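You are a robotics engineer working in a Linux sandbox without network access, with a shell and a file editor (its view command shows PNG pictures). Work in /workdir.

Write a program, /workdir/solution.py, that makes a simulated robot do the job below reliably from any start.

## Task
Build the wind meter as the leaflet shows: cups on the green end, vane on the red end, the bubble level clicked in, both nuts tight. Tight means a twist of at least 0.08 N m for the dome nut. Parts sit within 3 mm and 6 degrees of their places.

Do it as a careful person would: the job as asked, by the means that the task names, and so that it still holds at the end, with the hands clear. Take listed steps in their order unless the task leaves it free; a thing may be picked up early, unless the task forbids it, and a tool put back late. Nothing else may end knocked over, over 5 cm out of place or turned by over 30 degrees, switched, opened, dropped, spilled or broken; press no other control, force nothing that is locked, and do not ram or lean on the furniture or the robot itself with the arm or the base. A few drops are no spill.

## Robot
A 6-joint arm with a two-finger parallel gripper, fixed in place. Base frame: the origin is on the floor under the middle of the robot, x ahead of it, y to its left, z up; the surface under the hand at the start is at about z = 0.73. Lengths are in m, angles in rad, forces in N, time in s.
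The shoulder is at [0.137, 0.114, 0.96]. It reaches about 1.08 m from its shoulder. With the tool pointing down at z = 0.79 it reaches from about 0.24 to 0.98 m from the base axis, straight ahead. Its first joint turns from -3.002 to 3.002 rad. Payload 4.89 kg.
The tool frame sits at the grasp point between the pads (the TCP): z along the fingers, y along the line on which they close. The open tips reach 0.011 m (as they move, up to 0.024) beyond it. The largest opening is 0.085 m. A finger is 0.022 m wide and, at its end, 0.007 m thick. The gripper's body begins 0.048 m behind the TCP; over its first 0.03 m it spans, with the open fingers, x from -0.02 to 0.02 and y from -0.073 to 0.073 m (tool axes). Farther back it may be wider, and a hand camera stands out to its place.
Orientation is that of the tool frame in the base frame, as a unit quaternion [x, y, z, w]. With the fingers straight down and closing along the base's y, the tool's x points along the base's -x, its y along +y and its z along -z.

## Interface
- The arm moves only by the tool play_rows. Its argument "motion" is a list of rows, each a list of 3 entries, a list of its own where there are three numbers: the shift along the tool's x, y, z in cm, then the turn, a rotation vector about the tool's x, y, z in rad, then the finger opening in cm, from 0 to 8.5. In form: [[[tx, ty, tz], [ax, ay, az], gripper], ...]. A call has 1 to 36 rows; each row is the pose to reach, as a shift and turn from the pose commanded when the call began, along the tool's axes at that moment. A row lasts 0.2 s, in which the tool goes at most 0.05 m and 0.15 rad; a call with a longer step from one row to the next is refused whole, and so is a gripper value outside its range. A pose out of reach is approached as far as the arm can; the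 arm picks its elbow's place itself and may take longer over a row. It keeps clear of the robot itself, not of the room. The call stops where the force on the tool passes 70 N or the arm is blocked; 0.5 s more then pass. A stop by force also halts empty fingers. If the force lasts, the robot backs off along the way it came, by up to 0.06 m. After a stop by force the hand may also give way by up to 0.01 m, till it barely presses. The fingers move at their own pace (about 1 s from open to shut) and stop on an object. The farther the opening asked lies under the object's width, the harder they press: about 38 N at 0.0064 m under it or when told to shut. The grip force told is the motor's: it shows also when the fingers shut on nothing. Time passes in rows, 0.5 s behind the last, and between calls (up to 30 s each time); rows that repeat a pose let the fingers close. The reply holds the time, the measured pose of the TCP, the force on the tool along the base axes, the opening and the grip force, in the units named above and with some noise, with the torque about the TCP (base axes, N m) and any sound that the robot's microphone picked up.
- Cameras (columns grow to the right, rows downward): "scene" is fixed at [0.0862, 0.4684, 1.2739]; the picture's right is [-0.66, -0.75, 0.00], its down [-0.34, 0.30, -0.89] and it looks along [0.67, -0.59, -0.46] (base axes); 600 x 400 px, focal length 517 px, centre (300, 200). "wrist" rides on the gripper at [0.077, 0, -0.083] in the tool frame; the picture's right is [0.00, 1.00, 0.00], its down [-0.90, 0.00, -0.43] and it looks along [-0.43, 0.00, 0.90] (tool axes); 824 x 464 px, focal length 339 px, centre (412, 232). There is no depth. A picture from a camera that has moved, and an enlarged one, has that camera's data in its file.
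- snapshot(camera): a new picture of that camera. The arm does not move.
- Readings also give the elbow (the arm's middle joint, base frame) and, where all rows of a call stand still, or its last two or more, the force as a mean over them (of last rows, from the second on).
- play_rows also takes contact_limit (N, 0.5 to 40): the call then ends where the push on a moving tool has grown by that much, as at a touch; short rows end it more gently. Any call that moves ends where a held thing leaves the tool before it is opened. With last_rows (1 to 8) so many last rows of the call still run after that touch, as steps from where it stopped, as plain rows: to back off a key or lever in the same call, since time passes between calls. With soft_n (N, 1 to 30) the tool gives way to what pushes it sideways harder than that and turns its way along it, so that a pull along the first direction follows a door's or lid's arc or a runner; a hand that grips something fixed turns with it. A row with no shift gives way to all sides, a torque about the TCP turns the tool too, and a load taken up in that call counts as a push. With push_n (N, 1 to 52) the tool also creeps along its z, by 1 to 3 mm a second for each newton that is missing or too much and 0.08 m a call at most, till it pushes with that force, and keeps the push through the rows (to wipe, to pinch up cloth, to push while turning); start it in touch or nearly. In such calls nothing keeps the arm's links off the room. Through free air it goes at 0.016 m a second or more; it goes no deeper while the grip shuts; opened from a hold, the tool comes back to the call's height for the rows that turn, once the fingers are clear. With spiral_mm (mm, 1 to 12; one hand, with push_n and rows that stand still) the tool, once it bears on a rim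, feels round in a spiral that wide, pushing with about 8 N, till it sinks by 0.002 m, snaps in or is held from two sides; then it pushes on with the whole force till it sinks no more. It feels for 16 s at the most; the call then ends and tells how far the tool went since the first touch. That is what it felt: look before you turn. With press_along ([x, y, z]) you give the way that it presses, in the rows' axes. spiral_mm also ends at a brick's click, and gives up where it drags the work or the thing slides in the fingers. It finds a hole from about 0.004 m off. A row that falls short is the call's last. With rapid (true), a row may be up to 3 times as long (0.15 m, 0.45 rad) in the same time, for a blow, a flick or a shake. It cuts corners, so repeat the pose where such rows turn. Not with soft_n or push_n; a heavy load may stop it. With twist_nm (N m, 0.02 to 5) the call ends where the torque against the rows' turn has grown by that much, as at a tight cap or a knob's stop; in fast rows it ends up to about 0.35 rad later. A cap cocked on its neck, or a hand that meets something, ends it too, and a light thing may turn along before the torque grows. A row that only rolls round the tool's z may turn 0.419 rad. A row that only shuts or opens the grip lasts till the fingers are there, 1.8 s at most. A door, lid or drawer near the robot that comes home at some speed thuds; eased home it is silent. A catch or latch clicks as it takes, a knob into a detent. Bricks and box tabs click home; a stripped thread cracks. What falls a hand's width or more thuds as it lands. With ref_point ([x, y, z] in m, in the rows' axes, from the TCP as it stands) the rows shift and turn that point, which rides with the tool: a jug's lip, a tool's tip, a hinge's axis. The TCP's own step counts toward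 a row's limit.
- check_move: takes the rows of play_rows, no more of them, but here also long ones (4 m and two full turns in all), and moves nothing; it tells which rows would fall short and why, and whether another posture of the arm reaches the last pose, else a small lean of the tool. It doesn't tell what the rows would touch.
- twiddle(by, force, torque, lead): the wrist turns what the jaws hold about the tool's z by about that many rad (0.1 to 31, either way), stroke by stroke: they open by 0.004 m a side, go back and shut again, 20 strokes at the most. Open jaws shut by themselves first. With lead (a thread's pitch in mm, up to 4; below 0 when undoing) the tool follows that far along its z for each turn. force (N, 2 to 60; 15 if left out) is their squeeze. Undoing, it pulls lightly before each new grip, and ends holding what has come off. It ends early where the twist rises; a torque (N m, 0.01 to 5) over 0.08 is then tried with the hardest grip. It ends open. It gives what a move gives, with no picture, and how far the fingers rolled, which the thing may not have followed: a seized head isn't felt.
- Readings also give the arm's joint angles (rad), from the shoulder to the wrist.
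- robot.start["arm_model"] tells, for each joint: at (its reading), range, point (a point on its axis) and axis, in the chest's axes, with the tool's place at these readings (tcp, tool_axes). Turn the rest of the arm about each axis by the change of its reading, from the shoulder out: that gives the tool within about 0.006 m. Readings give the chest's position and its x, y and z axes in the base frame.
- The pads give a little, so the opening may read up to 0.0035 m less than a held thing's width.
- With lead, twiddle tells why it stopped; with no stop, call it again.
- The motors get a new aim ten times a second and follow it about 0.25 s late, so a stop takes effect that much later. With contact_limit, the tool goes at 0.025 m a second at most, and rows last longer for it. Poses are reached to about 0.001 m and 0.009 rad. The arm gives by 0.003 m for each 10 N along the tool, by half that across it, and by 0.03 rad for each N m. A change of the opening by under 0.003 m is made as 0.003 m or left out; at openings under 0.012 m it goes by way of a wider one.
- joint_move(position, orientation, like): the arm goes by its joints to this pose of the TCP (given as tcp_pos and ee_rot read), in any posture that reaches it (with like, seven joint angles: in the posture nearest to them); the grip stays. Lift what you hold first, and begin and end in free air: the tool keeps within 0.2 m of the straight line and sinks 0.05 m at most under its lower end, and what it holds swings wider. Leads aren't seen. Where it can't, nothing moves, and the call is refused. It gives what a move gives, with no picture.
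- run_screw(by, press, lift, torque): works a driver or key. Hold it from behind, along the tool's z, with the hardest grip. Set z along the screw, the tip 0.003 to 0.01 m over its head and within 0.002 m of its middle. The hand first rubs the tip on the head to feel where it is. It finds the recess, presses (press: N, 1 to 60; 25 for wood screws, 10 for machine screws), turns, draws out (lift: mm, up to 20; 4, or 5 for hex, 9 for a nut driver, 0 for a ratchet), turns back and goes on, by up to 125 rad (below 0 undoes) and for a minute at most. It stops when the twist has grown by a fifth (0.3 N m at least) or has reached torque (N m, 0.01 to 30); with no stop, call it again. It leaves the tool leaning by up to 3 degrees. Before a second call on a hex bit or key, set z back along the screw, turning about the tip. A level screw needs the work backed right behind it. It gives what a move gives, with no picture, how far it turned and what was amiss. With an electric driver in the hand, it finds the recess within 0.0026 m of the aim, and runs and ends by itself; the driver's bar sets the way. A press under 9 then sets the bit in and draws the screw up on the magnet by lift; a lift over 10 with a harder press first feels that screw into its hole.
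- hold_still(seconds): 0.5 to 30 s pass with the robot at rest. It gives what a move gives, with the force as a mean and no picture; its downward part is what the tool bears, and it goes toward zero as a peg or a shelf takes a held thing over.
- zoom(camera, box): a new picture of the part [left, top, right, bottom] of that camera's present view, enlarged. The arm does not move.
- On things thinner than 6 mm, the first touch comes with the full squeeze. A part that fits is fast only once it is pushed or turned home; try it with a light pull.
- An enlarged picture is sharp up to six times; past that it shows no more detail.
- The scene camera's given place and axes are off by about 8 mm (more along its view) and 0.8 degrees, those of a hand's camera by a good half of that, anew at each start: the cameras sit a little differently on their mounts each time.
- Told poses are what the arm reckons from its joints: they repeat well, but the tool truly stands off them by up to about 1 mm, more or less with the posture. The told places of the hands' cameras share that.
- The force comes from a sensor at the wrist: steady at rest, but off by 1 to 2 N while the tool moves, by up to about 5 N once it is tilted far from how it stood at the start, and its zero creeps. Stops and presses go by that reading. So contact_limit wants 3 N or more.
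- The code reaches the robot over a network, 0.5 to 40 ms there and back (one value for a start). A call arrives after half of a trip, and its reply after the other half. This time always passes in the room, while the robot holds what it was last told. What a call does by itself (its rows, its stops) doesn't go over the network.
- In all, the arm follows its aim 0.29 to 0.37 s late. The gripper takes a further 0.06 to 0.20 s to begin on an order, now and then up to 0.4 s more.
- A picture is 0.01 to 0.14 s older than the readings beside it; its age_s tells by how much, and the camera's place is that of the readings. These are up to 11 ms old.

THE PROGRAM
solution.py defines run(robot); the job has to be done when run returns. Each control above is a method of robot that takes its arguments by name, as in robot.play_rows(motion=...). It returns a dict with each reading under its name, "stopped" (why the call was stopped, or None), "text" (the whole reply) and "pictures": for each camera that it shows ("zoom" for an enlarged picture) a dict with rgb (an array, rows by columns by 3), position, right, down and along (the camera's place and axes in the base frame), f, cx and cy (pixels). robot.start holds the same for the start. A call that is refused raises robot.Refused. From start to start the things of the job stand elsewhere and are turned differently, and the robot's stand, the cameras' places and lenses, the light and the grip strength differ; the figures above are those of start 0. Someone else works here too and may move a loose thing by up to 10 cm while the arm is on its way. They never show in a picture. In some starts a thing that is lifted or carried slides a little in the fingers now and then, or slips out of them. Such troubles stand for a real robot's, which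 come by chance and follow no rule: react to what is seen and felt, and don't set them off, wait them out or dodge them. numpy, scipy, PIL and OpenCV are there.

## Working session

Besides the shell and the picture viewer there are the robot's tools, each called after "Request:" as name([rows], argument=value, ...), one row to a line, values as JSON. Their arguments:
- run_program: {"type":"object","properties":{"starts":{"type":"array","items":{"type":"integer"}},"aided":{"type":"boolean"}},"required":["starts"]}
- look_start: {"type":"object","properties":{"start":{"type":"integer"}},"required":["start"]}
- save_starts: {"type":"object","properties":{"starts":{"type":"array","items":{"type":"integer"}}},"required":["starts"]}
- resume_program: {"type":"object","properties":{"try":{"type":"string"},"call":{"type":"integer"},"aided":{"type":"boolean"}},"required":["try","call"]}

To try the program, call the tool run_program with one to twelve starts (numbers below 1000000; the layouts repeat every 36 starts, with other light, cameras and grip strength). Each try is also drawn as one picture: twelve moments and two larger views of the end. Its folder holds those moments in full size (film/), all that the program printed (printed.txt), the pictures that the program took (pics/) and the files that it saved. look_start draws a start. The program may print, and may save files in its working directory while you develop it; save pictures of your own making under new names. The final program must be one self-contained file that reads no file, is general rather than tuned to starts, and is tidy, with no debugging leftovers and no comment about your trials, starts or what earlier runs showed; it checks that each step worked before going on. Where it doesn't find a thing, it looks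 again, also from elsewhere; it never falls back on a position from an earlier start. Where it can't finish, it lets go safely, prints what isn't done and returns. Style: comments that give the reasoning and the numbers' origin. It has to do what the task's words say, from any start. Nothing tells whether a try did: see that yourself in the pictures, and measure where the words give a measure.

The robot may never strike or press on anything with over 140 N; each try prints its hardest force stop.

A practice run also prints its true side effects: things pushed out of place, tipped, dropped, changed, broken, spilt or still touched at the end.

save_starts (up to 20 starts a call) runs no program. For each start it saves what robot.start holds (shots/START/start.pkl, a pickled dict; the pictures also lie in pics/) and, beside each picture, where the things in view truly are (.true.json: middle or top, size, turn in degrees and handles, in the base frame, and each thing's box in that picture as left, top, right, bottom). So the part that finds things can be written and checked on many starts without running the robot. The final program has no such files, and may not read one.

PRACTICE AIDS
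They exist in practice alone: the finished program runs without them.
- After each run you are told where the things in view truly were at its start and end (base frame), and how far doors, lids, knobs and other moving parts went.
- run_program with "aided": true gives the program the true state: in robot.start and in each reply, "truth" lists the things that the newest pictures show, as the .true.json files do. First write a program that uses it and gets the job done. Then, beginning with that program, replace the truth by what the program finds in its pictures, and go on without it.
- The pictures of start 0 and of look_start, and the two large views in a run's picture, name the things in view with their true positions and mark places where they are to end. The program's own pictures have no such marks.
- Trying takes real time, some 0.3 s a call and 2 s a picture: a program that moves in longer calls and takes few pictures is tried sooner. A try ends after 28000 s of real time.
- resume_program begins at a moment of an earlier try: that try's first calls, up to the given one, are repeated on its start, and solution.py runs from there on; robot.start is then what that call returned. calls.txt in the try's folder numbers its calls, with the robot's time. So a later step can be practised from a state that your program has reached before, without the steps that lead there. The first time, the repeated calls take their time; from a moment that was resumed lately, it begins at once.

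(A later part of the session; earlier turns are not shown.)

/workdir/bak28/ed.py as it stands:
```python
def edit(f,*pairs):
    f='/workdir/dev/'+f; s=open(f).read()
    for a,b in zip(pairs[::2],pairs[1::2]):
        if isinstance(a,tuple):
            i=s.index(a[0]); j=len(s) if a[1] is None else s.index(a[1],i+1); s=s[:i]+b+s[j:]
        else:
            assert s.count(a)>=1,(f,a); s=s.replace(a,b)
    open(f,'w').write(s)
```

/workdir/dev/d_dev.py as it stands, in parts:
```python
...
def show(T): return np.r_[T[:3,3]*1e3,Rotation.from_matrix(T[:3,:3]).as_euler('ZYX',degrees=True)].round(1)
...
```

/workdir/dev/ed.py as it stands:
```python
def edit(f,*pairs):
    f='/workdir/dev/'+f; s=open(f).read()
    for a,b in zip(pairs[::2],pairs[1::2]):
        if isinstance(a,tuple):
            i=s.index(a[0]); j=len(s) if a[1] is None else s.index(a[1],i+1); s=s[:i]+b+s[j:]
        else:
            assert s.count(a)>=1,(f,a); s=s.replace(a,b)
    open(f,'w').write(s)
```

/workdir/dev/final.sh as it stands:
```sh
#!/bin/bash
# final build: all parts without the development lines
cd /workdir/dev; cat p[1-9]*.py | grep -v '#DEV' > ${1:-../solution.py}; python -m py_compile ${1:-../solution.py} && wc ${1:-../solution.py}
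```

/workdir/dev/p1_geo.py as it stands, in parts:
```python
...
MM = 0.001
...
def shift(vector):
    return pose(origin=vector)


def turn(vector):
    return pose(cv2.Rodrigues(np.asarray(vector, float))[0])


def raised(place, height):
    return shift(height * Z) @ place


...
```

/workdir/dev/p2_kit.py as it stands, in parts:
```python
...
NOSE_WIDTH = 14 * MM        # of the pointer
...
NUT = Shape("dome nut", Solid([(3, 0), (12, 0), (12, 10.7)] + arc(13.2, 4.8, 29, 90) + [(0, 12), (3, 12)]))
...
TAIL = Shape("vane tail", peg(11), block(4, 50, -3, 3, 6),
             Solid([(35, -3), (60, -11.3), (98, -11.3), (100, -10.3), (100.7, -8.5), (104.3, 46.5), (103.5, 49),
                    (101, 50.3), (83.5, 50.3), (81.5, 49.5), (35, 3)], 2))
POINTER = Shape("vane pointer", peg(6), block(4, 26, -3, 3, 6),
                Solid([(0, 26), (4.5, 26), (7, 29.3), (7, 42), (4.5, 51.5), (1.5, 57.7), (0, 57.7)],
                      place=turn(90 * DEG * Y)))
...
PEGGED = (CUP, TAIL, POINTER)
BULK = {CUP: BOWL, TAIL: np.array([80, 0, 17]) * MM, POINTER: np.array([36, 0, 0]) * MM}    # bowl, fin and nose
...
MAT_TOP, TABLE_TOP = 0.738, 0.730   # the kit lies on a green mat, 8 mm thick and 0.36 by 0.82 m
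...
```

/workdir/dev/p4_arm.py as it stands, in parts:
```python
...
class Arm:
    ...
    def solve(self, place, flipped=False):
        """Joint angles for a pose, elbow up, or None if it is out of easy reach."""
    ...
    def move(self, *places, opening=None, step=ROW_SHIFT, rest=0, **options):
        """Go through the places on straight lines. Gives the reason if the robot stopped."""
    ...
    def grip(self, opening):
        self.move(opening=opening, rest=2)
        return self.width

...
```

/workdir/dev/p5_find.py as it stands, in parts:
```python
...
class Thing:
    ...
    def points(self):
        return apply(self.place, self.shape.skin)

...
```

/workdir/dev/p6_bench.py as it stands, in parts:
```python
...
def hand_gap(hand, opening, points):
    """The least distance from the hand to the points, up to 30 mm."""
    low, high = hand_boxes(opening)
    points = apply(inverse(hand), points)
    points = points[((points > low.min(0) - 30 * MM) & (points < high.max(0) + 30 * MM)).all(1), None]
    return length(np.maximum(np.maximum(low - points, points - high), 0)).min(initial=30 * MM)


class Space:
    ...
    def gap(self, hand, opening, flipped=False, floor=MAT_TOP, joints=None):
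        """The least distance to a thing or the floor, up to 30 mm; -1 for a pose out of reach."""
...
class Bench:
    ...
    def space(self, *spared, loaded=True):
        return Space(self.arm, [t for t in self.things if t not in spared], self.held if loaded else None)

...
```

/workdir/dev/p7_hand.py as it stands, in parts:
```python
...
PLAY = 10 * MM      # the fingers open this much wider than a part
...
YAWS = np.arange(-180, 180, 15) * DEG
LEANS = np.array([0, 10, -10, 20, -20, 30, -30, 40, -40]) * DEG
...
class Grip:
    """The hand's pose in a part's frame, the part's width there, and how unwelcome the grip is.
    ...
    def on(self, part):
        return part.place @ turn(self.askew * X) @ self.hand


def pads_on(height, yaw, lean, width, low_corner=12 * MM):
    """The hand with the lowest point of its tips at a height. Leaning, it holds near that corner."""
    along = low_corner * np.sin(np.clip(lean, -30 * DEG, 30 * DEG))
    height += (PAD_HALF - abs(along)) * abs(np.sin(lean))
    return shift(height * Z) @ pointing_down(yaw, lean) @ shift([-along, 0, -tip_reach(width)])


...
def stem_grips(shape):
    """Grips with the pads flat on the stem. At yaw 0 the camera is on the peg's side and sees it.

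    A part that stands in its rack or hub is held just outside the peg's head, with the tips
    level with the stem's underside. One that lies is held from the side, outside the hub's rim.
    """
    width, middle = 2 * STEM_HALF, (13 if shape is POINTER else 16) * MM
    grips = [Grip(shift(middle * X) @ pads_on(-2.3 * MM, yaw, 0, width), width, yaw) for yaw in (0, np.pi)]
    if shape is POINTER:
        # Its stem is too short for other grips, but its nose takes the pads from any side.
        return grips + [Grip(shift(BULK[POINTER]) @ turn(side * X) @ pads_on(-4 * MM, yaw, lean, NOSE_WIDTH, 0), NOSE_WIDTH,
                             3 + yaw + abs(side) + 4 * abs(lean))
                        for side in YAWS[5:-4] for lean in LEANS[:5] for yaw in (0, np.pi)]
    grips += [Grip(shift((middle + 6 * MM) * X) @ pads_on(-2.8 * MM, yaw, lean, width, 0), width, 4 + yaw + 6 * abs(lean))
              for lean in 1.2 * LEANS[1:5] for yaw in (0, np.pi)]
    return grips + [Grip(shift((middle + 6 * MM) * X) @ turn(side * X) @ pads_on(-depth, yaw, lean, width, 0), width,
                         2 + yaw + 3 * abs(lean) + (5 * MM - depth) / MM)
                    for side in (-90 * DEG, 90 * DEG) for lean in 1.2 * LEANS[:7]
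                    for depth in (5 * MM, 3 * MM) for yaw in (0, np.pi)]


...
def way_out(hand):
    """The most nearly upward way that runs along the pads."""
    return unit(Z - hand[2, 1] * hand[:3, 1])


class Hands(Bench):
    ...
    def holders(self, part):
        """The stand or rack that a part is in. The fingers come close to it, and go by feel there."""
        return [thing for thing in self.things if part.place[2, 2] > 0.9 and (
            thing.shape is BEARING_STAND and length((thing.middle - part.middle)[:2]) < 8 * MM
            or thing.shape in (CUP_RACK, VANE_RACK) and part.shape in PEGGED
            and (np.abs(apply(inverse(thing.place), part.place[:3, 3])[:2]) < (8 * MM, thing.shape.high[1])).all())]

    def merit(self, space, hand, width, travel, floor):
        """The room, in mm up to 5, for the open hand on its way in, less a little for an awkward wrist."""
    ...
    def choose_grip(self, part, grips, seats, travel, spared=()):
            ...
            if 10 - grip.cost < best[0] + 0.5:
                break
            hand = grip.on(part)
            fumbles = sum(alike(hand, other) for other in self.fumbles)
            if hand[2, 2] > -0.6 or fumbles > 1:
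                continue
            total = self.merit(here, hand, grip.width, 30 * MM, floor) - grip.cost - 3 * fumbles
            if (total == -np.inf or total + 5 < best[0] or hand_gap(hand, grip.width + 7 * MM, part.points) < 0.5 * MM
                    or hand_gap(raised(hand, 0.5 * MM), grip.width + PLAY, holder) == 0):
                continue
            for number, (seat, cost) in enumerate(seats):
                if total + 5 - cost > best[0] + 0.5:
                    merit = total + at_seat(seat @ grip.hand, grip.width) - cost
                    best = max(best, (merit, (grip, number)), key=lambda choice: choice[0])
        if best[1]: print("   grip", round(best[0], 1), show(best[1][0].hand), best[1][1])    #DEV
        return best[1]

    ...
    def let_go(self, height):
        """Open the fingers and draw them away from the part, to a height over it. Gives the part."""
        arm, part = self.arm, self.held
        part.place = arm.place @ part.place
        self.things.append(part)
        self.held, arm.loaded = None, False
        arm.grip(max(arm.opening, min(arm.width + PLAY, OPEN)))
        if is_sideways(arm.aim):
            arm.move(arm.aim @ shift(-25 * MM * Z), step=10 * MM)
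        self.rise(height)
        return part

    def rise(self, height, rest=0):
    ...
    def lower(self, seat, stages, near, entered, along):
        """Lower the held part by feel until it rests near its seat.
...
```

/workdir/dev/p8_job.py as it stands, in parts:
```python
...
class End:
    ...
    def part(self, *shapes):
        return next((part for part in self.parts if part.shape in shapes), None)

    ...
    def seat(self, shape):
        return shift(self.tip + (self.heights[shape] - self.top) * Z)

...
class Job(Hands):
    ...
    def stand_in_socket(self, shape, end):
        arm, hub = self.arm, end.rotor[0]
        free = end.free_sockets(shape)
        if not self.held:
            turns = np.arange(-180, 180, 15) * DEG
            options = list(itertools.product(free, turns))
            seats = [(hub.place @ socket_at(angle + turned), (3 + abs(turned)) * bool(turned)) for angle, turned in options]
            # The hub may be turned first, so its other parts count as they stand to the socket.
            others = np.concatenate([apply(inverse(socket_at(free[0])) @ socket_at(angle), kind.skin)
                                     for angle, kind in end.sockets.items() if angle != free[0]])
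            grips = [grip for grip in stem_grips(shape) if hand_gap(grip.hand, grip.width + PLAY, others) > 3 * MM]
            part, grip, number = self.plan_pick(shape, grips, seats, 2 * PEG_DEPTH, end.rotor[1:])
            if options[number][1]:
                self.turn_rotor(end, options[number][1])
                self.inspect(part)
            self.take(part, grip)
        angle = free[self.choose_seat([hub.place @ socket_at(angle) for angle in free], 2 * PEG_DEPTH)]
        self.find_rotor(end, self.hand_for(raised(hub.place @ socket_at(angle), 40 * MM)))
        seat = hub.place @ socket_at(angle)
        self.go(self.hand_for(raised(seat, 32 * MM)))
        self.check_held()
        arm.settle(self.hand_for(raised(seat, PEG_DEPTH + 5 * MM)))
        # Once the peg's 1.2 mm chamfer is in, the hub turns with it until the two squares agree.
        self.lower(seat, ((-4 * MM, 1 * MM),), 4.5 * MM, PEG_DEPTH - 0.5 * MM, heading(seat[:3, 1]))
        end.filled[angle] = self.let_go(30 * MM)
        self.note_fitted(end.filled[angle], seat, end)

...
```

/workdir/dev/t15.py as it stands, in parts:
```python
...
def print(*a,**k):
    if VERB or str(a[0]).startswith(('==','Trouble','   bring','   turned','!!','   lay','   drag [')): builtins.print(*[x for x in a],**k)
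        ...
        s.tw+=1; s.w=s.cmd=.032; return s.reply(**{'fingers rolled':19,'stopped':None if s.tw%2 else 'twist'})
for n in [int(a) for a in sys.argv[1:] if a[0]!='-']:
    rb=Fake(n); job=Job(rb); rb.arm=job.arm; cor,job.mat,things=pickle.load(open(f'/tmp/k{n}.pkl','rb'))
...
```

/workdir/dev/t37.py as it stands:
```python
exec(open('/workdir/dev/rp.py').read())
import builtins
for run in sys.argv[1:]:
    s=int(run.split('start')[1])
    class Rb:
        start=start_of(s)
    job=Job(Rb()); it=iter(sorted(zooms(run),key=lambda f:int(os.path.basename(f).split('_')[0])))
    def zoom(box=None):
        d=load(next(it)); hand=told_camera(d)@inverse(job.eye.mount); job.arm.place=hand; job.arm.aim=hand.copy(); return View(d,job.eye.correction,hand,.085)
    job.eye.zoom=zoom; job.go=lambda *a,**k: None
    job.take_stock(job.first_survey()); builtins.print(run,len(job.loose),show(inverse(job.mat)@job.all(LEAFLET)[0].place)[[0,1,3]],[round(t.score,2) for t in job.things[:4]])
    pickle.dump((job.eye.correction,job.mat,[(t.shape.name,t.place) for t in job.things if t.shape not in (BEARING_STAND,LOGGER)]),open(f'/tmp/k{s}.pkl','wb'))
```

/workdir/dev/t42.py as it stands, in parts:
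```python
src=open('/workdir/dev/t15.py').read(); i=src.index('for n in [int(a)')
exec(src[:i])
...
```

View /workdir/pics/m.png

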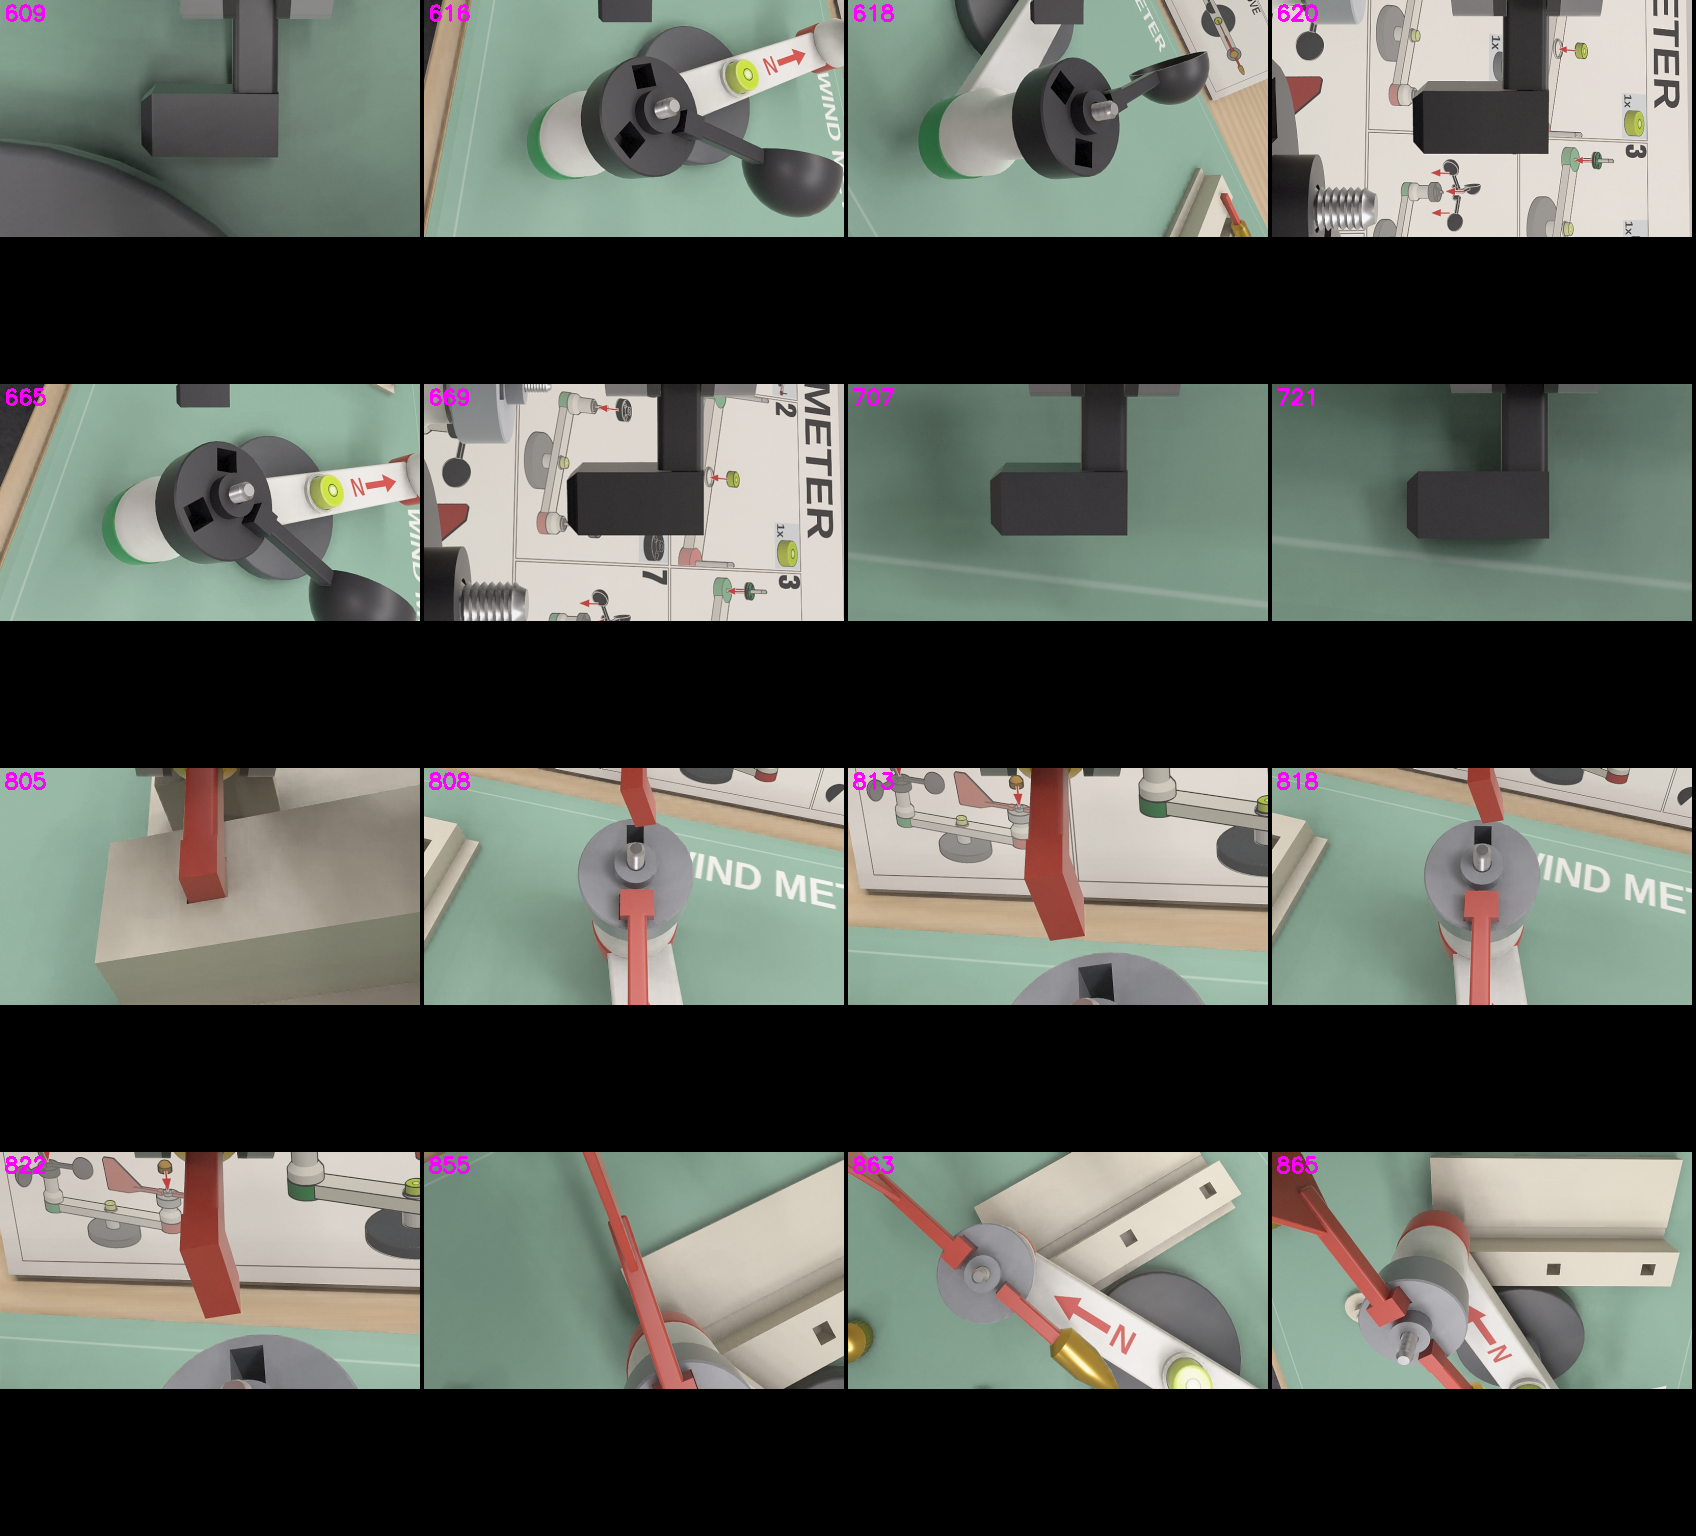

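```bash
cd /workdir/dev; python t37.py 044_start28 | tail -1 & python t37.py 044_start29 | tail -1; wait; cat > t45.py <<'E'
src=open('/workdir/dev/t15.py').read(); i=src.index('for n in [int(a)')
exec(src[:i])
old=Job.choose_grip
def cg(s,part,grips,seats,travel,spared=()):
    r=old(s,part,grips,seats,travel,spared)
    if part.shape in PEGGED and s.holders(part):
        builtins.print('  >>',part.shape.name,r and (show(r[0].hand).round().tolist(),r[1]))
    if part.shape is POINTER and s.holders(part):
        here, there = s.space(part, *s.holders(part), loaded=False), s.space(part, *spared, loaded=False)
        builtins.print('   n grips',len(grips),[g.width for g in grips[:3]])
        for g in stem_grips(POINTER)[:2]:
            h=g.on(part)
            builtins.print('   here',s.merit(here,h,g.width,30*MM,part.points[:,2].min()),'self',hand_gap(h,g.width+7*MM,part.points),'holder',hand_gap(raised(h,.5*MM),g.width+PLAY,s.holders(part)[0].points),
               'seat',[round(s.merit(there,seat@g.hand,g.width,travel,MAT_TOP-2*MM),1) for seat,c in seats if c==0])
        sys.exit()
    return r
Job.choose_grip=cg
exec(src[i:])
E
timeout 200 python -u t45.py 28 2>&1 | cut -c1-200 > /tmp/b1.txt & timeout 200 python -u t45.py 29 2>&1 | cut -c1-200; wait; cat /tmp/b1.txt
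```

```text
044_start29 16 [228.  60.   6.] [np.float64(0.97), np.float64(0.79), np.float64(0.64), np.float64(0.57)]
044_start28 16 [206.  34.   0.] [np.float64(0.95), np.float64(0.81), np.float64(0.57), np.float64(0.57)]
== 29 [0, 0, 88]
  >> wind cup ([16.0, 0.0, 22.0, 180.0, 0.0, 180.0], 60)
  >> wind cup ([16.0, 0.0, 22.0, 180.0, 0.0, 180.0], 12)
   turned -90.0 0.042 [0 0 0] []
  >> vane tail ([16.0, 0.0, 22.0, 180.0, 0.0, 180.0], 12)
  >> vane pointer ([36.0, -5.0, 20.0, 180.0, 0.0, 165.0], 12)
   n grips 152 [0.006, 0.006, 0.014]
   here -inf self 0.0028771746965109038 holder 0.0016129623581879887 seat [np.float64(1.7)]
   here -inf self 0.002877174696510984 holder 0.0016129623581879887 seat [np.float64(1.1)]
== 28 [0, 0, 88]
   bring 0.025 [ 0. 15.]
   lay nearer vane hub [1001.69 -219.01  737.99 -165.27    0.      0.  ] [ 722.85  -34.91  738.   -149.67    0.      0.  ] [ 999.05 -216.35  765.64  134.73   20.    180.  ]
  >> wind cup ([16.0, 0.0, 22.0, 180.0, 0.0, 180.0], 36)
  >> wind cup ([16.0, 0.0, 22.0, 180.0, 0.0, 180.0], 12)
  >> vane tail ([16.0, 0.0, 22.0, 180.0, 0.0, 180.0], 12)
  >> vane pointer ([28.0, -6.0, 22.0, 175.0, 19.0, 164.0], 12)
   n grips 152 [0.006, 0.006, 0.014]
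   here -inf self 0.002877174696511061 holder 0.0016325921410537264 seat [-inf]
   here -inf self 0.002877174696510981 holder 0.0016325921410537264 seat [-inf]
```

```bash
cd /workdir/dev; python - <<'E'
exec(open('/workdir/dev/ed.py').read())
edit('p7_hand.py',
("""    if shape is POINTER:
        # Its stem is too short""","""    grips += [Grip(shift((middle + 6 * MM) * X) @ pads_on(-2.8 * MM"""),
"""    if shape is POINTER:
        # Its head is no wider than its stem, so leaning pads may lie on both. From the side only
        # the nose has room for them; that is the last resort, as it turns between the pads.
        grips += [Grip(shift(11 * MM * X) @ pads_on(-2.5 * MM, yaw, lean, width, 0), width, 1 + yaw + 6 * abs(lean))
                  for lean in 0.7 * LEANS[1:] for yaw in (0, np.pi)]
        return grips + [Grip(shift(BULK[POINTER]) @ turn(side * X) @ pads_on(-4 * MM, yaw, lean, NOSE_WIDTH, 0), NOSE_WIDTH,
                             12 + yaw + abs(side) + 4 * abs(lean))
                        for side in YAWS[5:-4] for lean in LEANS[:5] for yaw in (0, np.pi)]
""",
"""            arm.move(arm.aim @ shift(-25 * MM * Z), step=10 * MM)
""","""            arm.move(arm.aim @ shift(-25 * MM * Z), step=10 * MM)
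        elif abs(arm.aim[2, 1]) > 0.1:      # one finger is partly under the part
            arm.move(shift(15 * MM * way_out(arm.aim)) @ arm.aim, step=10 * MM)
""")
edit('p8_job.py',
"""        self.lower(seat, ((-4 * MM, 1 * MM),), 4.5 * MM""",
"""        # The hand goes no lower than the seat: a part that turned between the pads would jam there unfelt.
        self.lower(seat, ((-1 * MM, 1 * MM),), 4.5 * MM""")
E
sed -i 's/        sys.exit()/        pass/' t45.py; grep -n "def feel" -A32 p4_arm.py; grep -n "def move" -A36 p4_arm.py; grep -n "def solve" -A40 p4_arm.py
timeout 200 python -u t45.py 28 26 2>&1 | grep -v "here\|n grips" | cut -c1-160 > /tmp/b1.txt & timeout 200 python -u t45.py 29 27 2>&1 | grep -v "here\|n grips" | cut -c1-160; wait; cat /tmp/b1.txt
```

```text
159:    def feel(self, way, limit=4.0, step=1 * MM):
160-        """Go along a way until the push has grown by limit; True at such a touch.
161-
162-        A stop takes a third of a second, in which 1 mm rows add about 4 N.
163-        """
164-        return self.move(shift(way) @ self.aim, step=step, contact_limit=limit) is not None
165-
166-    def swing(self, place, joints):
167-        """Change between the two postures of the wrist, which no straight move can."""
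168-        like = np.zeros(7)
169-        like[self.real] = joints
170-        stopped = self.note(self.robot.joint_move(position=place[:3, 3].tolist(), like=like.tolist(),
171-                                                  orientation=Rotation.from_matrix(place[:3, :3]).as_quat().tolist()))
172-        self.aim = self.place.copy()
173-        return stopped
174-
175-    def twiddle(self, angle, torque):
176-        """Screw on what is between the fingers. Gives how far they rolled, and why they stopped."""
177-        reply = self.robot.twiddle(by=angle, force=15, torque=torque, lead=THREAD_PITCH / MM)
178-        stopped = self.note(reply)
179-        self.aim, self.opening = self.place.copy(), self.width
180-        return reply["fingers rolled"], stopped
181-
182-
183-class Eye:
184-    """The hand camera. Its true place on the hand is found once, by calibrate."""
185-
186-    def __init__(self, arm):
187-        self.arm = arm
188-        picture = arm.robot.start["pictures"]["wrist"]
189-        self.mount = inverse(arm.place) @ told_camera(picture)
190-        self.focal, self.size = picture["f"], np.array(picture["rgb"].shape[1::-1])
191-        self.correction = SAME
102:    def move(self, *places, opening=None, step=ROW_SHIFT, rest=0, **options):
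103-        """Go through the places on straight lines. Gives the reason if the robot stopped."""
104-        if opening is not None:
105-            self.opening = float(np.clip(opening, 0, 85 * MM))
106-        path, last = [], self.aim
107-        for place in places or [self.aim]:
108-            between = inverse(last) @ place
109-            count = int(max(length(between[:3, 3]) / step, length(turn_vector(between)) / ROW_TURN) + 0.999)
110-            path += [blend(last, place, (k + 1) / max(count, 1)) for k in range(max(count, 1))]
111-            last = place
112-        path += [last] * rest
113-        while path:
114-            # A call ends before its turn nears half a circle, where rotation vectors jump.
115-            moves = [inverse(self.aim) @ place for place in path[:ROWS]]
116-            moves = list(itertools.takewhile(lambda m: length(turn_vector(m)) < 2.8, moves))
117-            rows = [[(100 * m[:3, 3]).tolist(), turn_vector(m).tolist(), 100 * self.opening] for m in moves]
118-            reply = self.robot.play_rows(motion=rows, **options)
119-            stopped = self.note(reply)
120-            if not stopped and "out of reach" in reply["text"]:     # a row that falls short is the last
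121-                self.aim = self.place.copy()
122-                break
123-            if stopped:
124-                self.aim = self.place.copy() if "measured one" in stopped else self.nearest([self.aim] + path[:len(rows)])
125-                if self.loaded and "left the tool" in stopped:
126-                    raise Trouble("the part slipped out of the fingers")
127-                return stopped
128-            self.aim, path = path[len(rows) - 1], path[len(rows):]
129-        return None
130-
131-    def nearest(self, path):
132-        """The pose on a path that the tool has got to."""
133-        fine = [blend(a, b, share) for a, b in zip(path, path[1:]) for share in np.linspace(0, 1, 21)]
134-        miss = [inverse(place) @ self.place for place in fine]
135-        best = fine[np.argmin([length(m[:3, 3]) + 0.03 * length(turn_vector(m)) for m in miss])].copy()
136-        way = unit(path[-1][:3, 3] - path[0][:3, 3])
137-        best[:3, 3] += way * ((self.place[:3, 3] - best[:3, 3]) @ way)
138-        return best
56:    def solve(self, place, flipped=False):
57-        """Joint angles for a pose, elbow up, or None if it is out of easy reach."""
58-        tool_x, _, tool_z, tcp = place[:3].T
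59-        centre = tcp - self.hand_length * tool_z - self.base
60-        if length(centre[:2]) < 0.28:
61-            return None
62-        swing = heading(centre) - np.arcsin(self.side_step / length(centre[:2]))
63-        out, side = level_way(swing), level_way(swing + np.pi / 2)
64-        bend = np.arccos(np.clip(tool_z @ side, -1, 1)) * (-1 if flipped else 1)
65-        if abs(np.sin(bend)) < 0.35:    # near this stretch the wrist would spin round
66-            return None
67-        pitch = np.arctan2(-(tool_z @ out) / np.sin(bend), -tool_z[2] / np.sin(bend))
68-        link = np.cos(pitch) * out - np.sin(pitch) * Z
69-        roll = np.arctan2(tool_x @ np.cross(link, tool_z), -tool_x @ link)
70-        wrist = centre - self.wrist_step * link
71-        cos = (((wrist @ out) ** 2 + wrist[2] ** 2 - self.upper_arm ** 2 - self.forearm ** 2)
72-               / (2 * self.upper_arm * self.forearm))
73-        if not -1 < cos < np.cos(0.22):     # 5 mm short of the stretched arm
74-            return None
75-        elbow = np.arccos(cos)
76-        shoulder = np.arctan2(wrist @ out, wrist[2]) - np.arctan2(self.forearm * np.sin(elbow),
77-                                                                 self.upper_arm + self.forearm * cos)
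78-        middle = self.limits[3].mean()
79-        joints = np.array([wrap(swing), shoulder, elbow, middle + wrap(shoulder + elbow - pitch - middle), bend, roll])
80-        return joints if ((joints > self.limits[:, 0] + 0.15) & (joints < self.limits[:, 1] - 0.15)).all() else None
81-
82-    def forward(self, joints):
83-        """The tool's pose at these joint angles, and points along the wrist and the forearm."""
84-        swing, shoulder, elbow, wrist_turn, bend, roll = joints
85-        out, side = level_way(swing), level_way(swing + np.pi / 2)
86-        upper, fore = (np.sin(angle) * out + np.cos(angle) * Z for angle in (shoulder, shoulder + elbow))
87-        end = self.base + self.upper_arm * upper + self.forearm * fore
88-        wrist = end + self.side_step * side
89-        pitch = shoulder + elbow - wrist_turn
90-        link = np.cos(pitch) * out - np.sin(pitch) * Z
91-        tool_z = np.cos(bend) * side + np.sin(bend) * np.cross(side, link)
92-        tool_x = -np.cos(roll) * link + np.sin(roll) * np.cross(link, tool_z)
93-        place = pose(np.array([tool_x, np.cross(tool_z, tool_x), tool_z]).T,
94-                     wrist + self.wrist_step * link + self.hand_length * tool_z)
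95-        return place, np.array([wrist, (wrist + end) / 2, end, end - 0.08 * fore, end - 0.16 * fore])
96-
== 29 [0, 0, 88]
  >> wind cup ([16.0, 0.0, 22.0, 180.0, 0.0, 180.0], 60)
  >> wind cup ([16.0, 0.0, 22.0, 180.0, 0.0, 180.0], 12)
   turned -90.0 0.042 [0 0 0] []
  >> vane tail ([16.0, 0.0, 22.0, 180.0, 0.0, 180.0], 12)
  >> vane pointer ([8.0, 0.0, 23.0, 180.0, 7.0, 180.0], 12)
   turned 46.498485570090544 0.042 [0 0 0] []
== calls 615 pics 150 t 771 cpu 40
== added bubble level
== 27 [56, 84, 71]
   turned -90.0 0.042 [0 0 0] []
   lay nearer wind cup [870.21 144.28 747.02 -67.79  -5.2   55.98] [ 674.03 -119.14  742.78  156.65  -12.66   90.  ] [882.32 128.34 766.31 -67.79  -5.2  163.48]
   turned -119.99999999999999 0.042 [0 0 0] []
  >> vane tail ([16.0, 0.0, 22.0, 180.0, 0.0, 180.0], 12)
  >> vane pointer ([17.0, 0.0, 24.0, 180.0, -14.0, 180.0], 12)
   turned 45.53817075252152 0.042 [0 0 0] []
== calls 653 pics 156 t 848 cpu 53
== 28 [0, 0, 88]
   bring 0.025 [ 0. 15.]
   lay nearer vane hub [1001.69 -219.01  737.99 -165.27    0.      0.  ] [ 722.85  -34.91  738.   -149.67    0.      0.  ] [ 999.05 -216.35  765.64  134.73   20
  >> wind cup ([16.0, 0.0, 22.0, 180.0, 0.0, 180.0], 36)
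  >> wind cup ([16.0, 0.0, 22.0, 180.0, 0.0, 180.0], 12)
  >> vane tail ([16.0, 0.0, 22.0, 180.0, 0.0, 180.0], 12)
  >> vane pointer ([2.0, 0.0, 24.0, 180.0, 21.0, 180.0], 12)
   turned -45.23579783546242 0.042 [0 0 0] []
== calls 642 pics 158 t 823 cpu 40
== 26 [0, 0, 91]
   bring 0.02 [  0. -12.]
  >> wind cup ([16.0, 0.0, 22.0, 180.0, 0.0, 180.0], 12)
  >> wind cup ([17.0, 0.0, 23.0, 180.0, 12.0, 180.0], 12)
  >> vane tail ([17.0, 0.0, 23.0, -0.0, -12.0, 180.0], 12)
  >> vane pointer ([32.0, -6.0, 21.0, -3.0, -10.0, -165.0], 16)
   turned 59.99999999999999 0.042 [0 0 0] []
   turned 24.549437837919942 0.042 [0 0 0] []
   turned -60.00000000000001 0.042 [0 0 0] []
== calls 649 pics 158 t 841 cpu 50
```

```bash
cd /workdir/dev; python - <<'E'
exec(open('/workdir/dev/ed.py').read())
edit('p7_hand.py',"width, 1 + yaw + 6 * abs(lean))","width, 4 + yaw + 6 * abs(lean))","12 + yaw + abs(side)","16 + yaw + abs(side)",
"hand_gap(raised(hand, 0.5 * MM), grip.width + PLAY, holder)","hand_gap(raised(hand, 2 * MM), grip.width + PLAY, holder)")
edit('t45.py',"for g in stem_grips(POINTER)[:2]:","builtins.print('   at',show(part.place),s.arm.base,[(t.shape.name,show(t.place)[:4].round().tolist()) for t in s.things if t.shape in (TAIL,NUT)])\n        for g in stem_grips(POINTER)[:18]:",
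"builtins.print('   here',","builtins.print('   here',show(g.hand)[3:5],[s.arm.solve(raised(h,d*MM)) is not None for d in (1.5,15,30,45)],[round(here.gap(raised(h,d*MM),.016,False,.7)/MM,1) for d in (1.5,15,45)],")
E
timeout 200 python -u t45.py 27 28 2>&1 | grep -v "here\|n grips" | cut -c1-160 > /tmp/b1.txt & timeout 200 python -u t45.py 26 2>&1 | sed 's/np.float64//g' | cut -c1-260; wait; cat /tmp/b1.txt
```

```text
== 26 [0, 0, 91]
   bring 0.02 [  0. -12.]
  >> wind cup ([16.0, 0.0, 22.0, 180.0, 0.0, 180.0], 12)
  >> wind cup ([17.0, 0.0, 23.0, 180.0, 12.0, 180.0], 12)
  >> vane tail ([17.0, 0.0, 23.0, -0.0, -12.0, 180.0], 12)
  >> vane pointer ([32.0, -6.0, 21.0, -3.0, -10.0, -165.0], 16)
   n grips 167 [0.006, 0.006, 0.006]
   at [ 980.78 -339.86  764.5   -89.87    0.      0.  ] [0.06   0.     0.9601] [('dome nut', [832.0, 110.0, 738.0, 0.0]), ('dome nut', [747.0, -409.0, 738.0, 0.0]), ('vane tail', [907.0, -2.0, 840.0, -89.0])]
   here [180.   0.] [False, False, False, False] [-1000.0, -1000.0, -1000.0] -inf self 0.0028771746965110226 holder 0.0016038430968261658 seat [(1.3)]
   here [-0.  0.] [False, False, False, False] [-1000.0, -1000.0, -1000.0] -inf self 0.0028771746965110226 holder 0.0016038430968261658 seat [(1.5)]
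   here [180.   7.] [False, False, False, False] [-1000.0, -1000.0, -1000.0] -inf self 0.003499999999999887 holder 0.0015712830797160033 seat [(1.1)]
   here [-0.  7.] [False, False, False, False] [-1000.0, -1000.0, -1000.0] -inf self 0.003499999999999887 holder 0.0025557030941102538 seat [(3.3)]
   here [180.  -7.] [False, False, False, False] [-1000.0, -1000.0, -1000.0] -inf self 0.003499999999999887 holder 0.0025557030941102538 seat [(3.2)]
   here [-0. -7.] [False, False, False, False] [-1000.0, -1000.0, -1000.0] -inf self 0.003499999999999887 holder 0.0015712830797160338 seat [(1.3)]
   here [180.  14.] [False, False, False, False] [-1000.0, -1000.0, -1000.0] -inf self 0.003499999999999887 holder 0.0016980239719031893 seat [(1.1)]
   here [-0. 14.] [False, False, False, False] [-1000.0, -1000.0, -1000.0] -inf self 0.003499999999999887 holder 0.0036094409997772386 seat [(4.2)]
   here [180. -14.] [False, False, False, False] [-1000.0, -1000.0, -1000.0] -inf self 0.003499999999999887 holder 0.0036094409997772386 seat [(4.2)]
   here [ -0. -14.] [False, False, False, False] [-1000.0, -1000.0, -1000.0] -inf self 0.003499999999999887 holder 0.0016980239719031893 seat [(1.3)]
   here [180.  21.] [False, False, False, False] [-1000.0, -1000.0, -1000.0] -inf self 0.003499999999999887 holder 0.0018401278903649315 seat [(1.1)]
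   here [-0. 21.] [False, False, False, False] [-1000.0, -1000.0, -1000.0] -inf self 0.003499999999999887 holder 0.00449397946041398 seat [(4.2)]
   here [180. -21.] [False, False, False, False] [-1000.0, -1000.0, -1000.0] -inf self 0.003499999999999887 holder 0.004493979460414091 seat [(4.2)]
   here [ -0. -21.] [False, False, False, False] [-1000.0, -1000.0, -1000.0] -inf self 0.003499999999999887 holder 0.0018401278903649315 seat [(1.3)]
   here [180.  28.] [False, False, False, False] [-1000.0, -1000.0, -1000.0] -inf self 0.003499999999999887 holder 0.001670758913050921 seat [(1.0)]
   here [-0. 28.] [False, False, False, False] [-1000.0, -1000.0, -1000.0] -inf self 0.003499999999999887 holder 0.005147264559791878 seat [(4.2)]
   here [180. -28.] [False, False, False, False] [-1000.0, -1000.0, -1000.0] -inf self 0.003499999999999887 holder 0.005147264559791989 seat [(4.2)]
   here [ -0. -28.] [False, False, False, False] [-1000.0, -1000.0, -1000.0] -inf self 0.003499999999999887 holder 0.00167075891305081 seat [(1.4)]
   turned 59.99999999999999 0.042 [0 0 0] []
   turned 24.549437837919942 0.042 [0 0 0] []
   turned -60.00000000000001 0.042 [0 0 0] []
== calls 649 pics 158 t 841 cpu 50
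== added bubble level
== 27 [56, 84, 71]
   turned -90.0 0.042 [0 0 0] []
   lay nearer wind cup [870.21 144.28 747.02 -67.79  -5.2   55.98] [ 674.03 -119.14  742.78  156.65  -12.66   90.  ] [882.32 128.34 766.31 -67.79  -5.2  163.48]
   turned -119.99999999999999 0.042 [0 0 0] []
  >> vane tail ([16.0, 0.0, 22.0, 180.0, 0.0, 180.0], 12)
  >> vane pointer ([13.0, 0.0, 22.0, 180.0, 0.0, 180.0], 12)
   at [ 834.74 -387.47  764.5   -89.91    0.      0.  ] [ 0.0601 -0.0001  0.9599] [('dome nut', [701.0, 204.0, 738.0, -0.0]), ('dome nut', [594.0, -294.0, 738.0
   turned 45.53817075252152 0.042 [0 0 0] []
== calls 653 pics 156 t 847 cpu 54
== 28 [0, 0, 88]
   bring 0.025 [ 0. 15.]
   lay nearer vane hub [1001.69 -219.01  737.99 -165.27    0.      0.  ] [ 722.85  -34.91  738.   -149.67    0.      0.  ] [ 999.05 -216.35  765.64  134.73   20
  >> wind cup ([16.0, 0.0, 22.0, 180.0, 0.0, 180.0], 36)
  >> wind cup ([16.0, 0.0, 22.0, 180.0, 0.0, 180.0], 12)
  >> vane tail ([16.0, 0.0, 22.0, 180.0, 0.0, 180.0], 12)
  >> vane pointer ([2.0, 0.0, 24.0, 180.0, 21.0, 180.0], 12)
   at [ 932.79 -351.94  764.5   -89.84    0.      0.  ] [0.06   0.0001 0.96  ] [('dome nut', [705.0, 129.0, 738.0, 0.0]), ('dome nut', [690.0, -411.0, 738.0, 0.
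   turned -45.23579783546242 0.042 [0 0 0] []
== calls 642 pics 158 t 823 cpu 42
```

```bash
cd /workdir/dev; ./final.sh; python chk.py | grep -v "unused local"; cp ../solution.py ../final_v5.py; mkdir -p ../bak44; cp p*.py ../bak44
```

```text
  2680  18432 142836 ../solution.py
unused globals {'BOSS_WIDTH', 'run'}
unused methods []
longest 132 prints ['print(f"Trouble: {trouble}")', 'print(f"Done: {steps.pop(0)[0]}.")', 'print("The wind meter is built.")', 'print(f"Giving up, as {trouble}. Not done: {\'; \'.join(step[0] for step in steps)}.")', 'print(f"The hand stays where it is, as {trouble}.")']
```

Request:
run_program(starts=[62,64,30,31])

```text
start 62: the program ran to its end; ended at 3694 s after 1457 calls; force stops 0; side effects: none; picture: runs/046_start62/film.png
truly, at the start (base frame, m): cross arm on its foot middle [0.929, -0.109, 0.806], turned 103.0 degrees; speed sensor middle [0.74, -0.093, 0.742], turned -142.0 degrees; tall housing middle [0.803, -0.007, 0.763], turned -90.0 degrees; ball bearing middle [0.803, 0.055, 0.752], turned -90.0 degrees; cup hub middle [0.806, 0.276, 0.749], turned 154.0 degrees; wind cup middle [0.974, 0.266, 0.744], turned -177.0 degrees; wind cup middle [0.95, 0.126, 0.764], turned 90.0 degrees; wind cup middle [0.888, 0.126, 0.764], turned 90.0 degrees; direction sensor middle [0.746, -0.206, 0.742], turned -63.0 degrees; short housing middle [0.734, -0.467, 0.752], turned 142.0 degrees; ball bearing middle [0.803, -0.305, 0.752], turned -90.0 degrees; vane hub middle [0.811, -0.422, 0.749], turned 82.0 degrees; vane tail middle [0.906, -0.39, 0.783], turned -90.0 degrees; vane pointer middle [0.981, -0.367, 0.761], turned -90.0 degrees; dome nut middle [0.832, 0.109, 0.747], turned 50.0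 degrees; dome nut middle [0.747, -0.409, 0.747], turned 169.0 degrees
truly, at the end (base frame, m): cross arm on its foot middle [0.917, -0.107, 0.806], turned 89.0 degrees; tall housing middle [0.916, -0.222, 0.815], turned -104.0 degrees; cup hub middle [0.917, -0.222, 0.854], turned -151.0 degrees; wind cup middle [0.924, -0.172, 0.86], turned 89.0 degrees; wind cup middle [0.87, -0.24, 0.86], turned -151.0 degrees; wind cup middle [0.956, -0.253, 0.86], turned -31.0 degrees; short housing middle [0.918, 0.008, 0.804], turned 173.0 degrees; vane hub middle [0.919, 0.008, 0.832], turned 89.0 degrees; vane tail middle [0.918, -0.056, 0.856], turned -91.0 degrees; vane pointer middle [0.919, 0.049, 0.835], turned 89.0 degrees; dome nut middle [0.916, -0.222, 0.875], turned 25.0 degrees; dome nut middle [0.918, 0.008, 0.853], turned -155.0 degrees; bubble level middle [0.917, -0.107, 0.796], turned -72.0 degrees; left bearing peg middle [0.803, 0.055, 0.745], turned -90.0 degrees
Done: find the parts.
Done: bring the cross arm within reach.
Done: click the bubble level in.
Done: put the speed sensor on.
Done: put the direction sensor on.
Done: put the tall housing on.
Done: put the short housing on.
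Done: press the green end's bearing on.
Done: press the red end's bearing on.
Done: put the cup hub on.
Done: put the vane hub on.
Done: plug the first cup in.
Done: plug the second cup in.
Done: plug the third cup in.
Done: plug the tail in.
Trouble: the part slipped out of the fingers
Trouble: there is no room to take the vane pointer
Trouble: there is no room to take the vane pointer
Trouble: there is no room to take the vane pointer
Trouble: there is no room to take the vane pointer
Done: plug the pointer in.
Done: turn the cups as drawn.
Done: turn the vane as drawn.
Done: screw the green end's nut tight.
Trouble: the dome nut is not where it was
Done: screw the red end's nut tight.
The wind meter is built.

start 64: the program ran to its end; ended at 1672 s after 752 calls; force stops 0; side effects: none; picture: runs/046_start64/film.png
truly, at the start (base frame, m): cross arm on its foot middle [0.869, -0.104, 0.806], turned 7.0 degrees; speed sensor middle [0.813, -0.368, 0.742], turned 13.0 degrees; tall housing middle [0.695, -0.128, 0.763], turned -11.0 degrees; ball bearing middle [0.759, 0.043, 0.752], turned -90.0 degrees; cup hub middle [0.72, 0.253, 0.749], turned -79.0 degrees; wind cup middle [0.964, 0.189, 0.744], turned -53.0 degrees; wind cup middle [0.906, 0.115, 0.764], turned 90.0 degrees; wind cup middle [0.844, 0.114, 0.764], turned 90.0 degrees; direction sensor middle [0.699, -0.458, 0.742], turned 173.0 degrees; short housing middle [0.806, -0.433, 0.752], turned 25.0 degrees; ball bearing middle [0.76, -0.317, 0.752], turned -90.0 degrees; vane hub middle [1.006, -0.219, 0.749], turned -166.0 degrees; vane tail middle [0.863, -0.401, 0.783], turned -90.0 degrees; vane pointer middle [0.937, -0.378, 0.761], turned -90.0 degrees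; dome nut middle [0.71, 0.129, 0.747], turned 109.0 degrees; dome nut middle [0.694, -0.411, 0.747], turned 164.0 degrees
truly, at the end (base frame, m): cross arm on its foot middle [0.833, -0.097, 0.806], turned 21.0 degrees; tall housing middle [0.727, -0.138, 0.815], turned -12.0 degrees; cup hub middle [0.726, -0.138, 0.854], turned -98.0 degrees; wind cup middle [0.775, -0.126, 0.86], turned 22.0 degrees; wind cup middle [0.691, -0.102, 0.86], turned 142.0 degrees; wind cup middle [0.712, -0.187, 0.86], turned -98.0 degrees; short housing middle [0.941, -0.057, 0.804], turned 38.0 degrees; vane hub middle [0.941, -0.057, 0.832], turned 22.0 degrees; vane tail middle [0.881, -0.081, 0.857], turned -158.0 degrees; vane pointer middle [0.978, -0.041, 0.834], turned 22.0 degrees; dome nut middle [0.941, -0.056, 0.853], turned 98.0 degrees; dome nut middle [0.726, -0.139, 0.875], turned -161.0 degrees; bubble level middle [0.833, -0.097, 0.796], turned -149.0 degrees; left bearing peg middle [0.758, 0.043, 0.745], turned -90.0 degrees
Done: find the parts.
Done: bring the cross arm within reach.
Trouble: the part slipped out of the fingers
Done: click the bubble level in.
Done: put the speed sensor on.
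Done: put the direction sensor on.
Done: put the tall housing on.
Done: put the short housing on.
Done: press the green end's bearing on.
Done: press the red end's bearing on.
Done: put the cup hub on.
Done: put the vane hub on.
Done: plug the first cup in.
Done: plug the second cup in.
Done: plug the third cup in.
Done: plug the tail in.
Done: plug the pointer in.
Done: turn the cups as drawn.
Done: turn the vane as drawn.
Done: screw the green end's nut tight.
Done: screw the red end's nut tight.
The wind meter is built.

start 30: the program ran to its end; ended at 1503 s after 698 calls; force stops 0; side effects: none; picture: runs/046_start30/film.png
truly, at the start (base frame, m): cross arm on its foot middle [0.869, 0.004, 0.806], turned -91.0 degrees; speed sensor middle [0.793, -0.236, 0.742], turned 124.0 degrees; tall housing middle [0.963, -0.056, 0.763], turned -26.0 degrees; ball bearing middle [0.756, 0.186, 0.752], turned -91.0 degrees; cup hub middle [0.935, 0.374, 0.749], turned -150.0 degrees; wind cup middle [1.073, 0.288, 0.736], turned 120.0 degrees; wind cup middle [0.905, 0.255, 0.764], turned 89.0 degrees; wind cup middle [0.843, 0.256, 0.764], turned 89.0 degrees; direction sensor middle [1.004, 0.044, 0.742], turned 103.0 degrees; short housing middle [0.735, 0.003, 0.752], turned -130.0 degrees; ball bearing middle [0.752, -0.174, 0.752], turned -91.0 degrees; vane hub middle [0.704, -0.24, 0.749], turned -149.0 degrees; vane tail middle [0.854, -0.26, 0.783], turned -91.0 degrees; vane pointer middle [0.929, -0.238, 0.761], turned -91.0 degrees; dome nut middle [0.727, 0.14, 0.747], turned 108.0 degrees; dome nut middle [0.711, -0.348, 0.747], turned 160.0 degrees
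truly, at the end (base frame, m): cross arm on its foot middle [0.866, 0.004, 0.806], turned -90.0 degrees; tall housing middle [0.866, 0.119, 0.815], turned -9.0 degrees; cup hub middle [0.866, 0.119, 0.854], turned -143.0 degrees; wind cup middle [1.073, 0.288, 0.736], turned 120.0 degrees; wind cup middle [0.867, 0.169, 0.859], turned 97.0 degrees; wind cup middle [0.909, 0.093, 0.86], turned -23.0 degrees; short housing middle [0.867, -0.111, 0.804], turned -128.0 degrees; vane hub middle [0.866, -0.111, 0.832], turned 99.0 degrees; vane tail middle [0.854, -0.26, 0.783], turned -91.0 degrees; vane pointer middle [0.929, -0.238, 0.761], turned -91.0 degrees; dome nut middle [0.727, 0.14, 0.747], turned 108.0 degrees; dome nut middle [0.711, -0.348, 0.747], turned 160.0 degrees; bubble level middle [0.866, 0.004, 0.796], turned 177.0 degrees; left bearing peg middle [0.756, 0.186, 0.745], turned -91.0 degrees
Done: find the parts.
Done: bring the cross arm within reach.
Done: click the bubble level in.
Done: put the speed sensor on.
Done: put the direction sensor on.
Done: put the tall housing on.
Done: put the short housing on.
Done: press the green end's bearing on.
Done: press the red end's bearing on.
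Done: put the cup hub on.
Done: put the vane hub on.
Done: plug the first cup in.
Done: plug the second cup in.
Trouble: the wind cup is not where it was
Trouble: there is no room to take the wind cup
Trouble: there is no room to take the wind cup
Trouble: there is no room to take the wind cup
Trouble: there is no room to take the wind cup
Trouble: there is no room to take the wind cup
Trouble: there is no room to take the wind cup
Trouble: there is no room to take the wind cup
Trouble: there is no room to take the wind cup
Trouble: there is no room to take the wind cup
Trouble: there is no room to take the wind cup
Trouble: there is no room to take the wind cup
Trouble: there is no room to take the wind cup
Giving up, as there is no room to take the wind cup. Not done: plug the third cup in; plug the tail in; plug the pointer in; turn the cups as drawn; turn the vane as drawn; screw the green end's nut tight; screw the red end's nut tight.

start 31: the program ran to its end; ended at 1332 s after 612 calls; force stops 0; side effects: none; picture: runs/046_start31/film.png
truly, at the start (base frame, m): cross arm on its foot middle [0.868, -0.075, 0.806], turned -90.0 degrees; speed sensor middle [0.8, 0.251, 0.742], turned 47.0 degrees; tall housing middle [0.694, 0.007, 0.763], turned -72.0 degrees; ball bearing middle [0.753, 0.105, 0.752], turned -90.0 degrees; cup hub middle [0.701, 0.161, 0.749], turned 80.0 degrees; wind cup middle [0.985, 0.218, 0.744], turned -2.0 degrees; wind cup middle [0.9, 0.176, 0.764], turned 90.0 degrees; wind cup middle [0.838, 0.176, 0.764], turned 90.0 degrees; direction sensor middle [0.999, 0.007, 0.742], turned -52.0 degrees; short housing middle [0.968, -0.223, 0.752], turned -131.0 degrees; ball bearing middle [0.753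, -0.255, 0.752], turned -90.0 degrees; vane hub middle [0.711, -0.325, 0.749], turned 52.0 degrees; vane tail middle [0.855, -0.34, 0.783], turned -90.0 degrees; vane pointer middle [0.93, -0.317, 0.761], turned -90.0 degrees; dome nut middle [0.822, 0.313, 0.747], turned -104.0 degrees; dome nut middle [0.743, -0.175, 0.747], turned 27.0 degrees
truly, at the end (base frame, m): cross arm on its foot middle [0.865, -0.074, 0.806], turned -90.0 degrees; tall housing middle [0.864, 0.041, 0.815], turned -57.0 degrees; cup hub middle [0.864, 0.041, 0.854], turned 31.0 degrees; wind cup middle [0.824, 0.072, 0.86], turned 151.0 degrees; wind cup middle [0.858, -0.009, 0.86], turned -89.0 degrees; wind cup middle [0.91, 0.061, 0.86], turned 31.0 degrees; short housing middle [0.866, -0.188, 0.804], turned -101.0 degrees; vane hub middle [0.866, -0.188, 0.832], turned -90.0 degrees; vane tail middle [0.866, -0.124, 0.856], turned 90.0 degrees; vane pointer middle [0.865, -0.229, 0.835], turned -90.0 degrees; dome nut middle [0.864, 0.041, 0.875], turned -110.0 degrees; dome nut middle [0.866, -0.189, 0.853], turned 47.0 degrees; bubble level middle [0.865, -0.074, 0.796], turned -91.0 degrees; right bearing peg middle [0.753, -0.255, 0.745], turned -90.0 degrees; left bearing peg middle [0.753, 0.105, 0.745], turned -90.0 degrees
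Done: find the parts.
Done: bring the cross arm within reach.
Done: click the bubble level in.
Done: put the speed sensor on.
Done: put the direction sensor on.
Done: put the tall housing on.
Done: put the short housing on.
Done: press the green end's bearing on.
Done: press the red end's bearing on.
Done: put the cup hub on.
Done: put the vane hub on.
Done: plug the first cup in.
Done: plug the second cup in.
Done: plug the third cup in.
Done: plug the tail in.
Done: plug the pointer in.
Done: turn the cups as drawn.
Done: turn the vane as drawn.
Done: screw the green end's nut tight.
Done: screw the red end's nut tight.
The wind meter is built.
```

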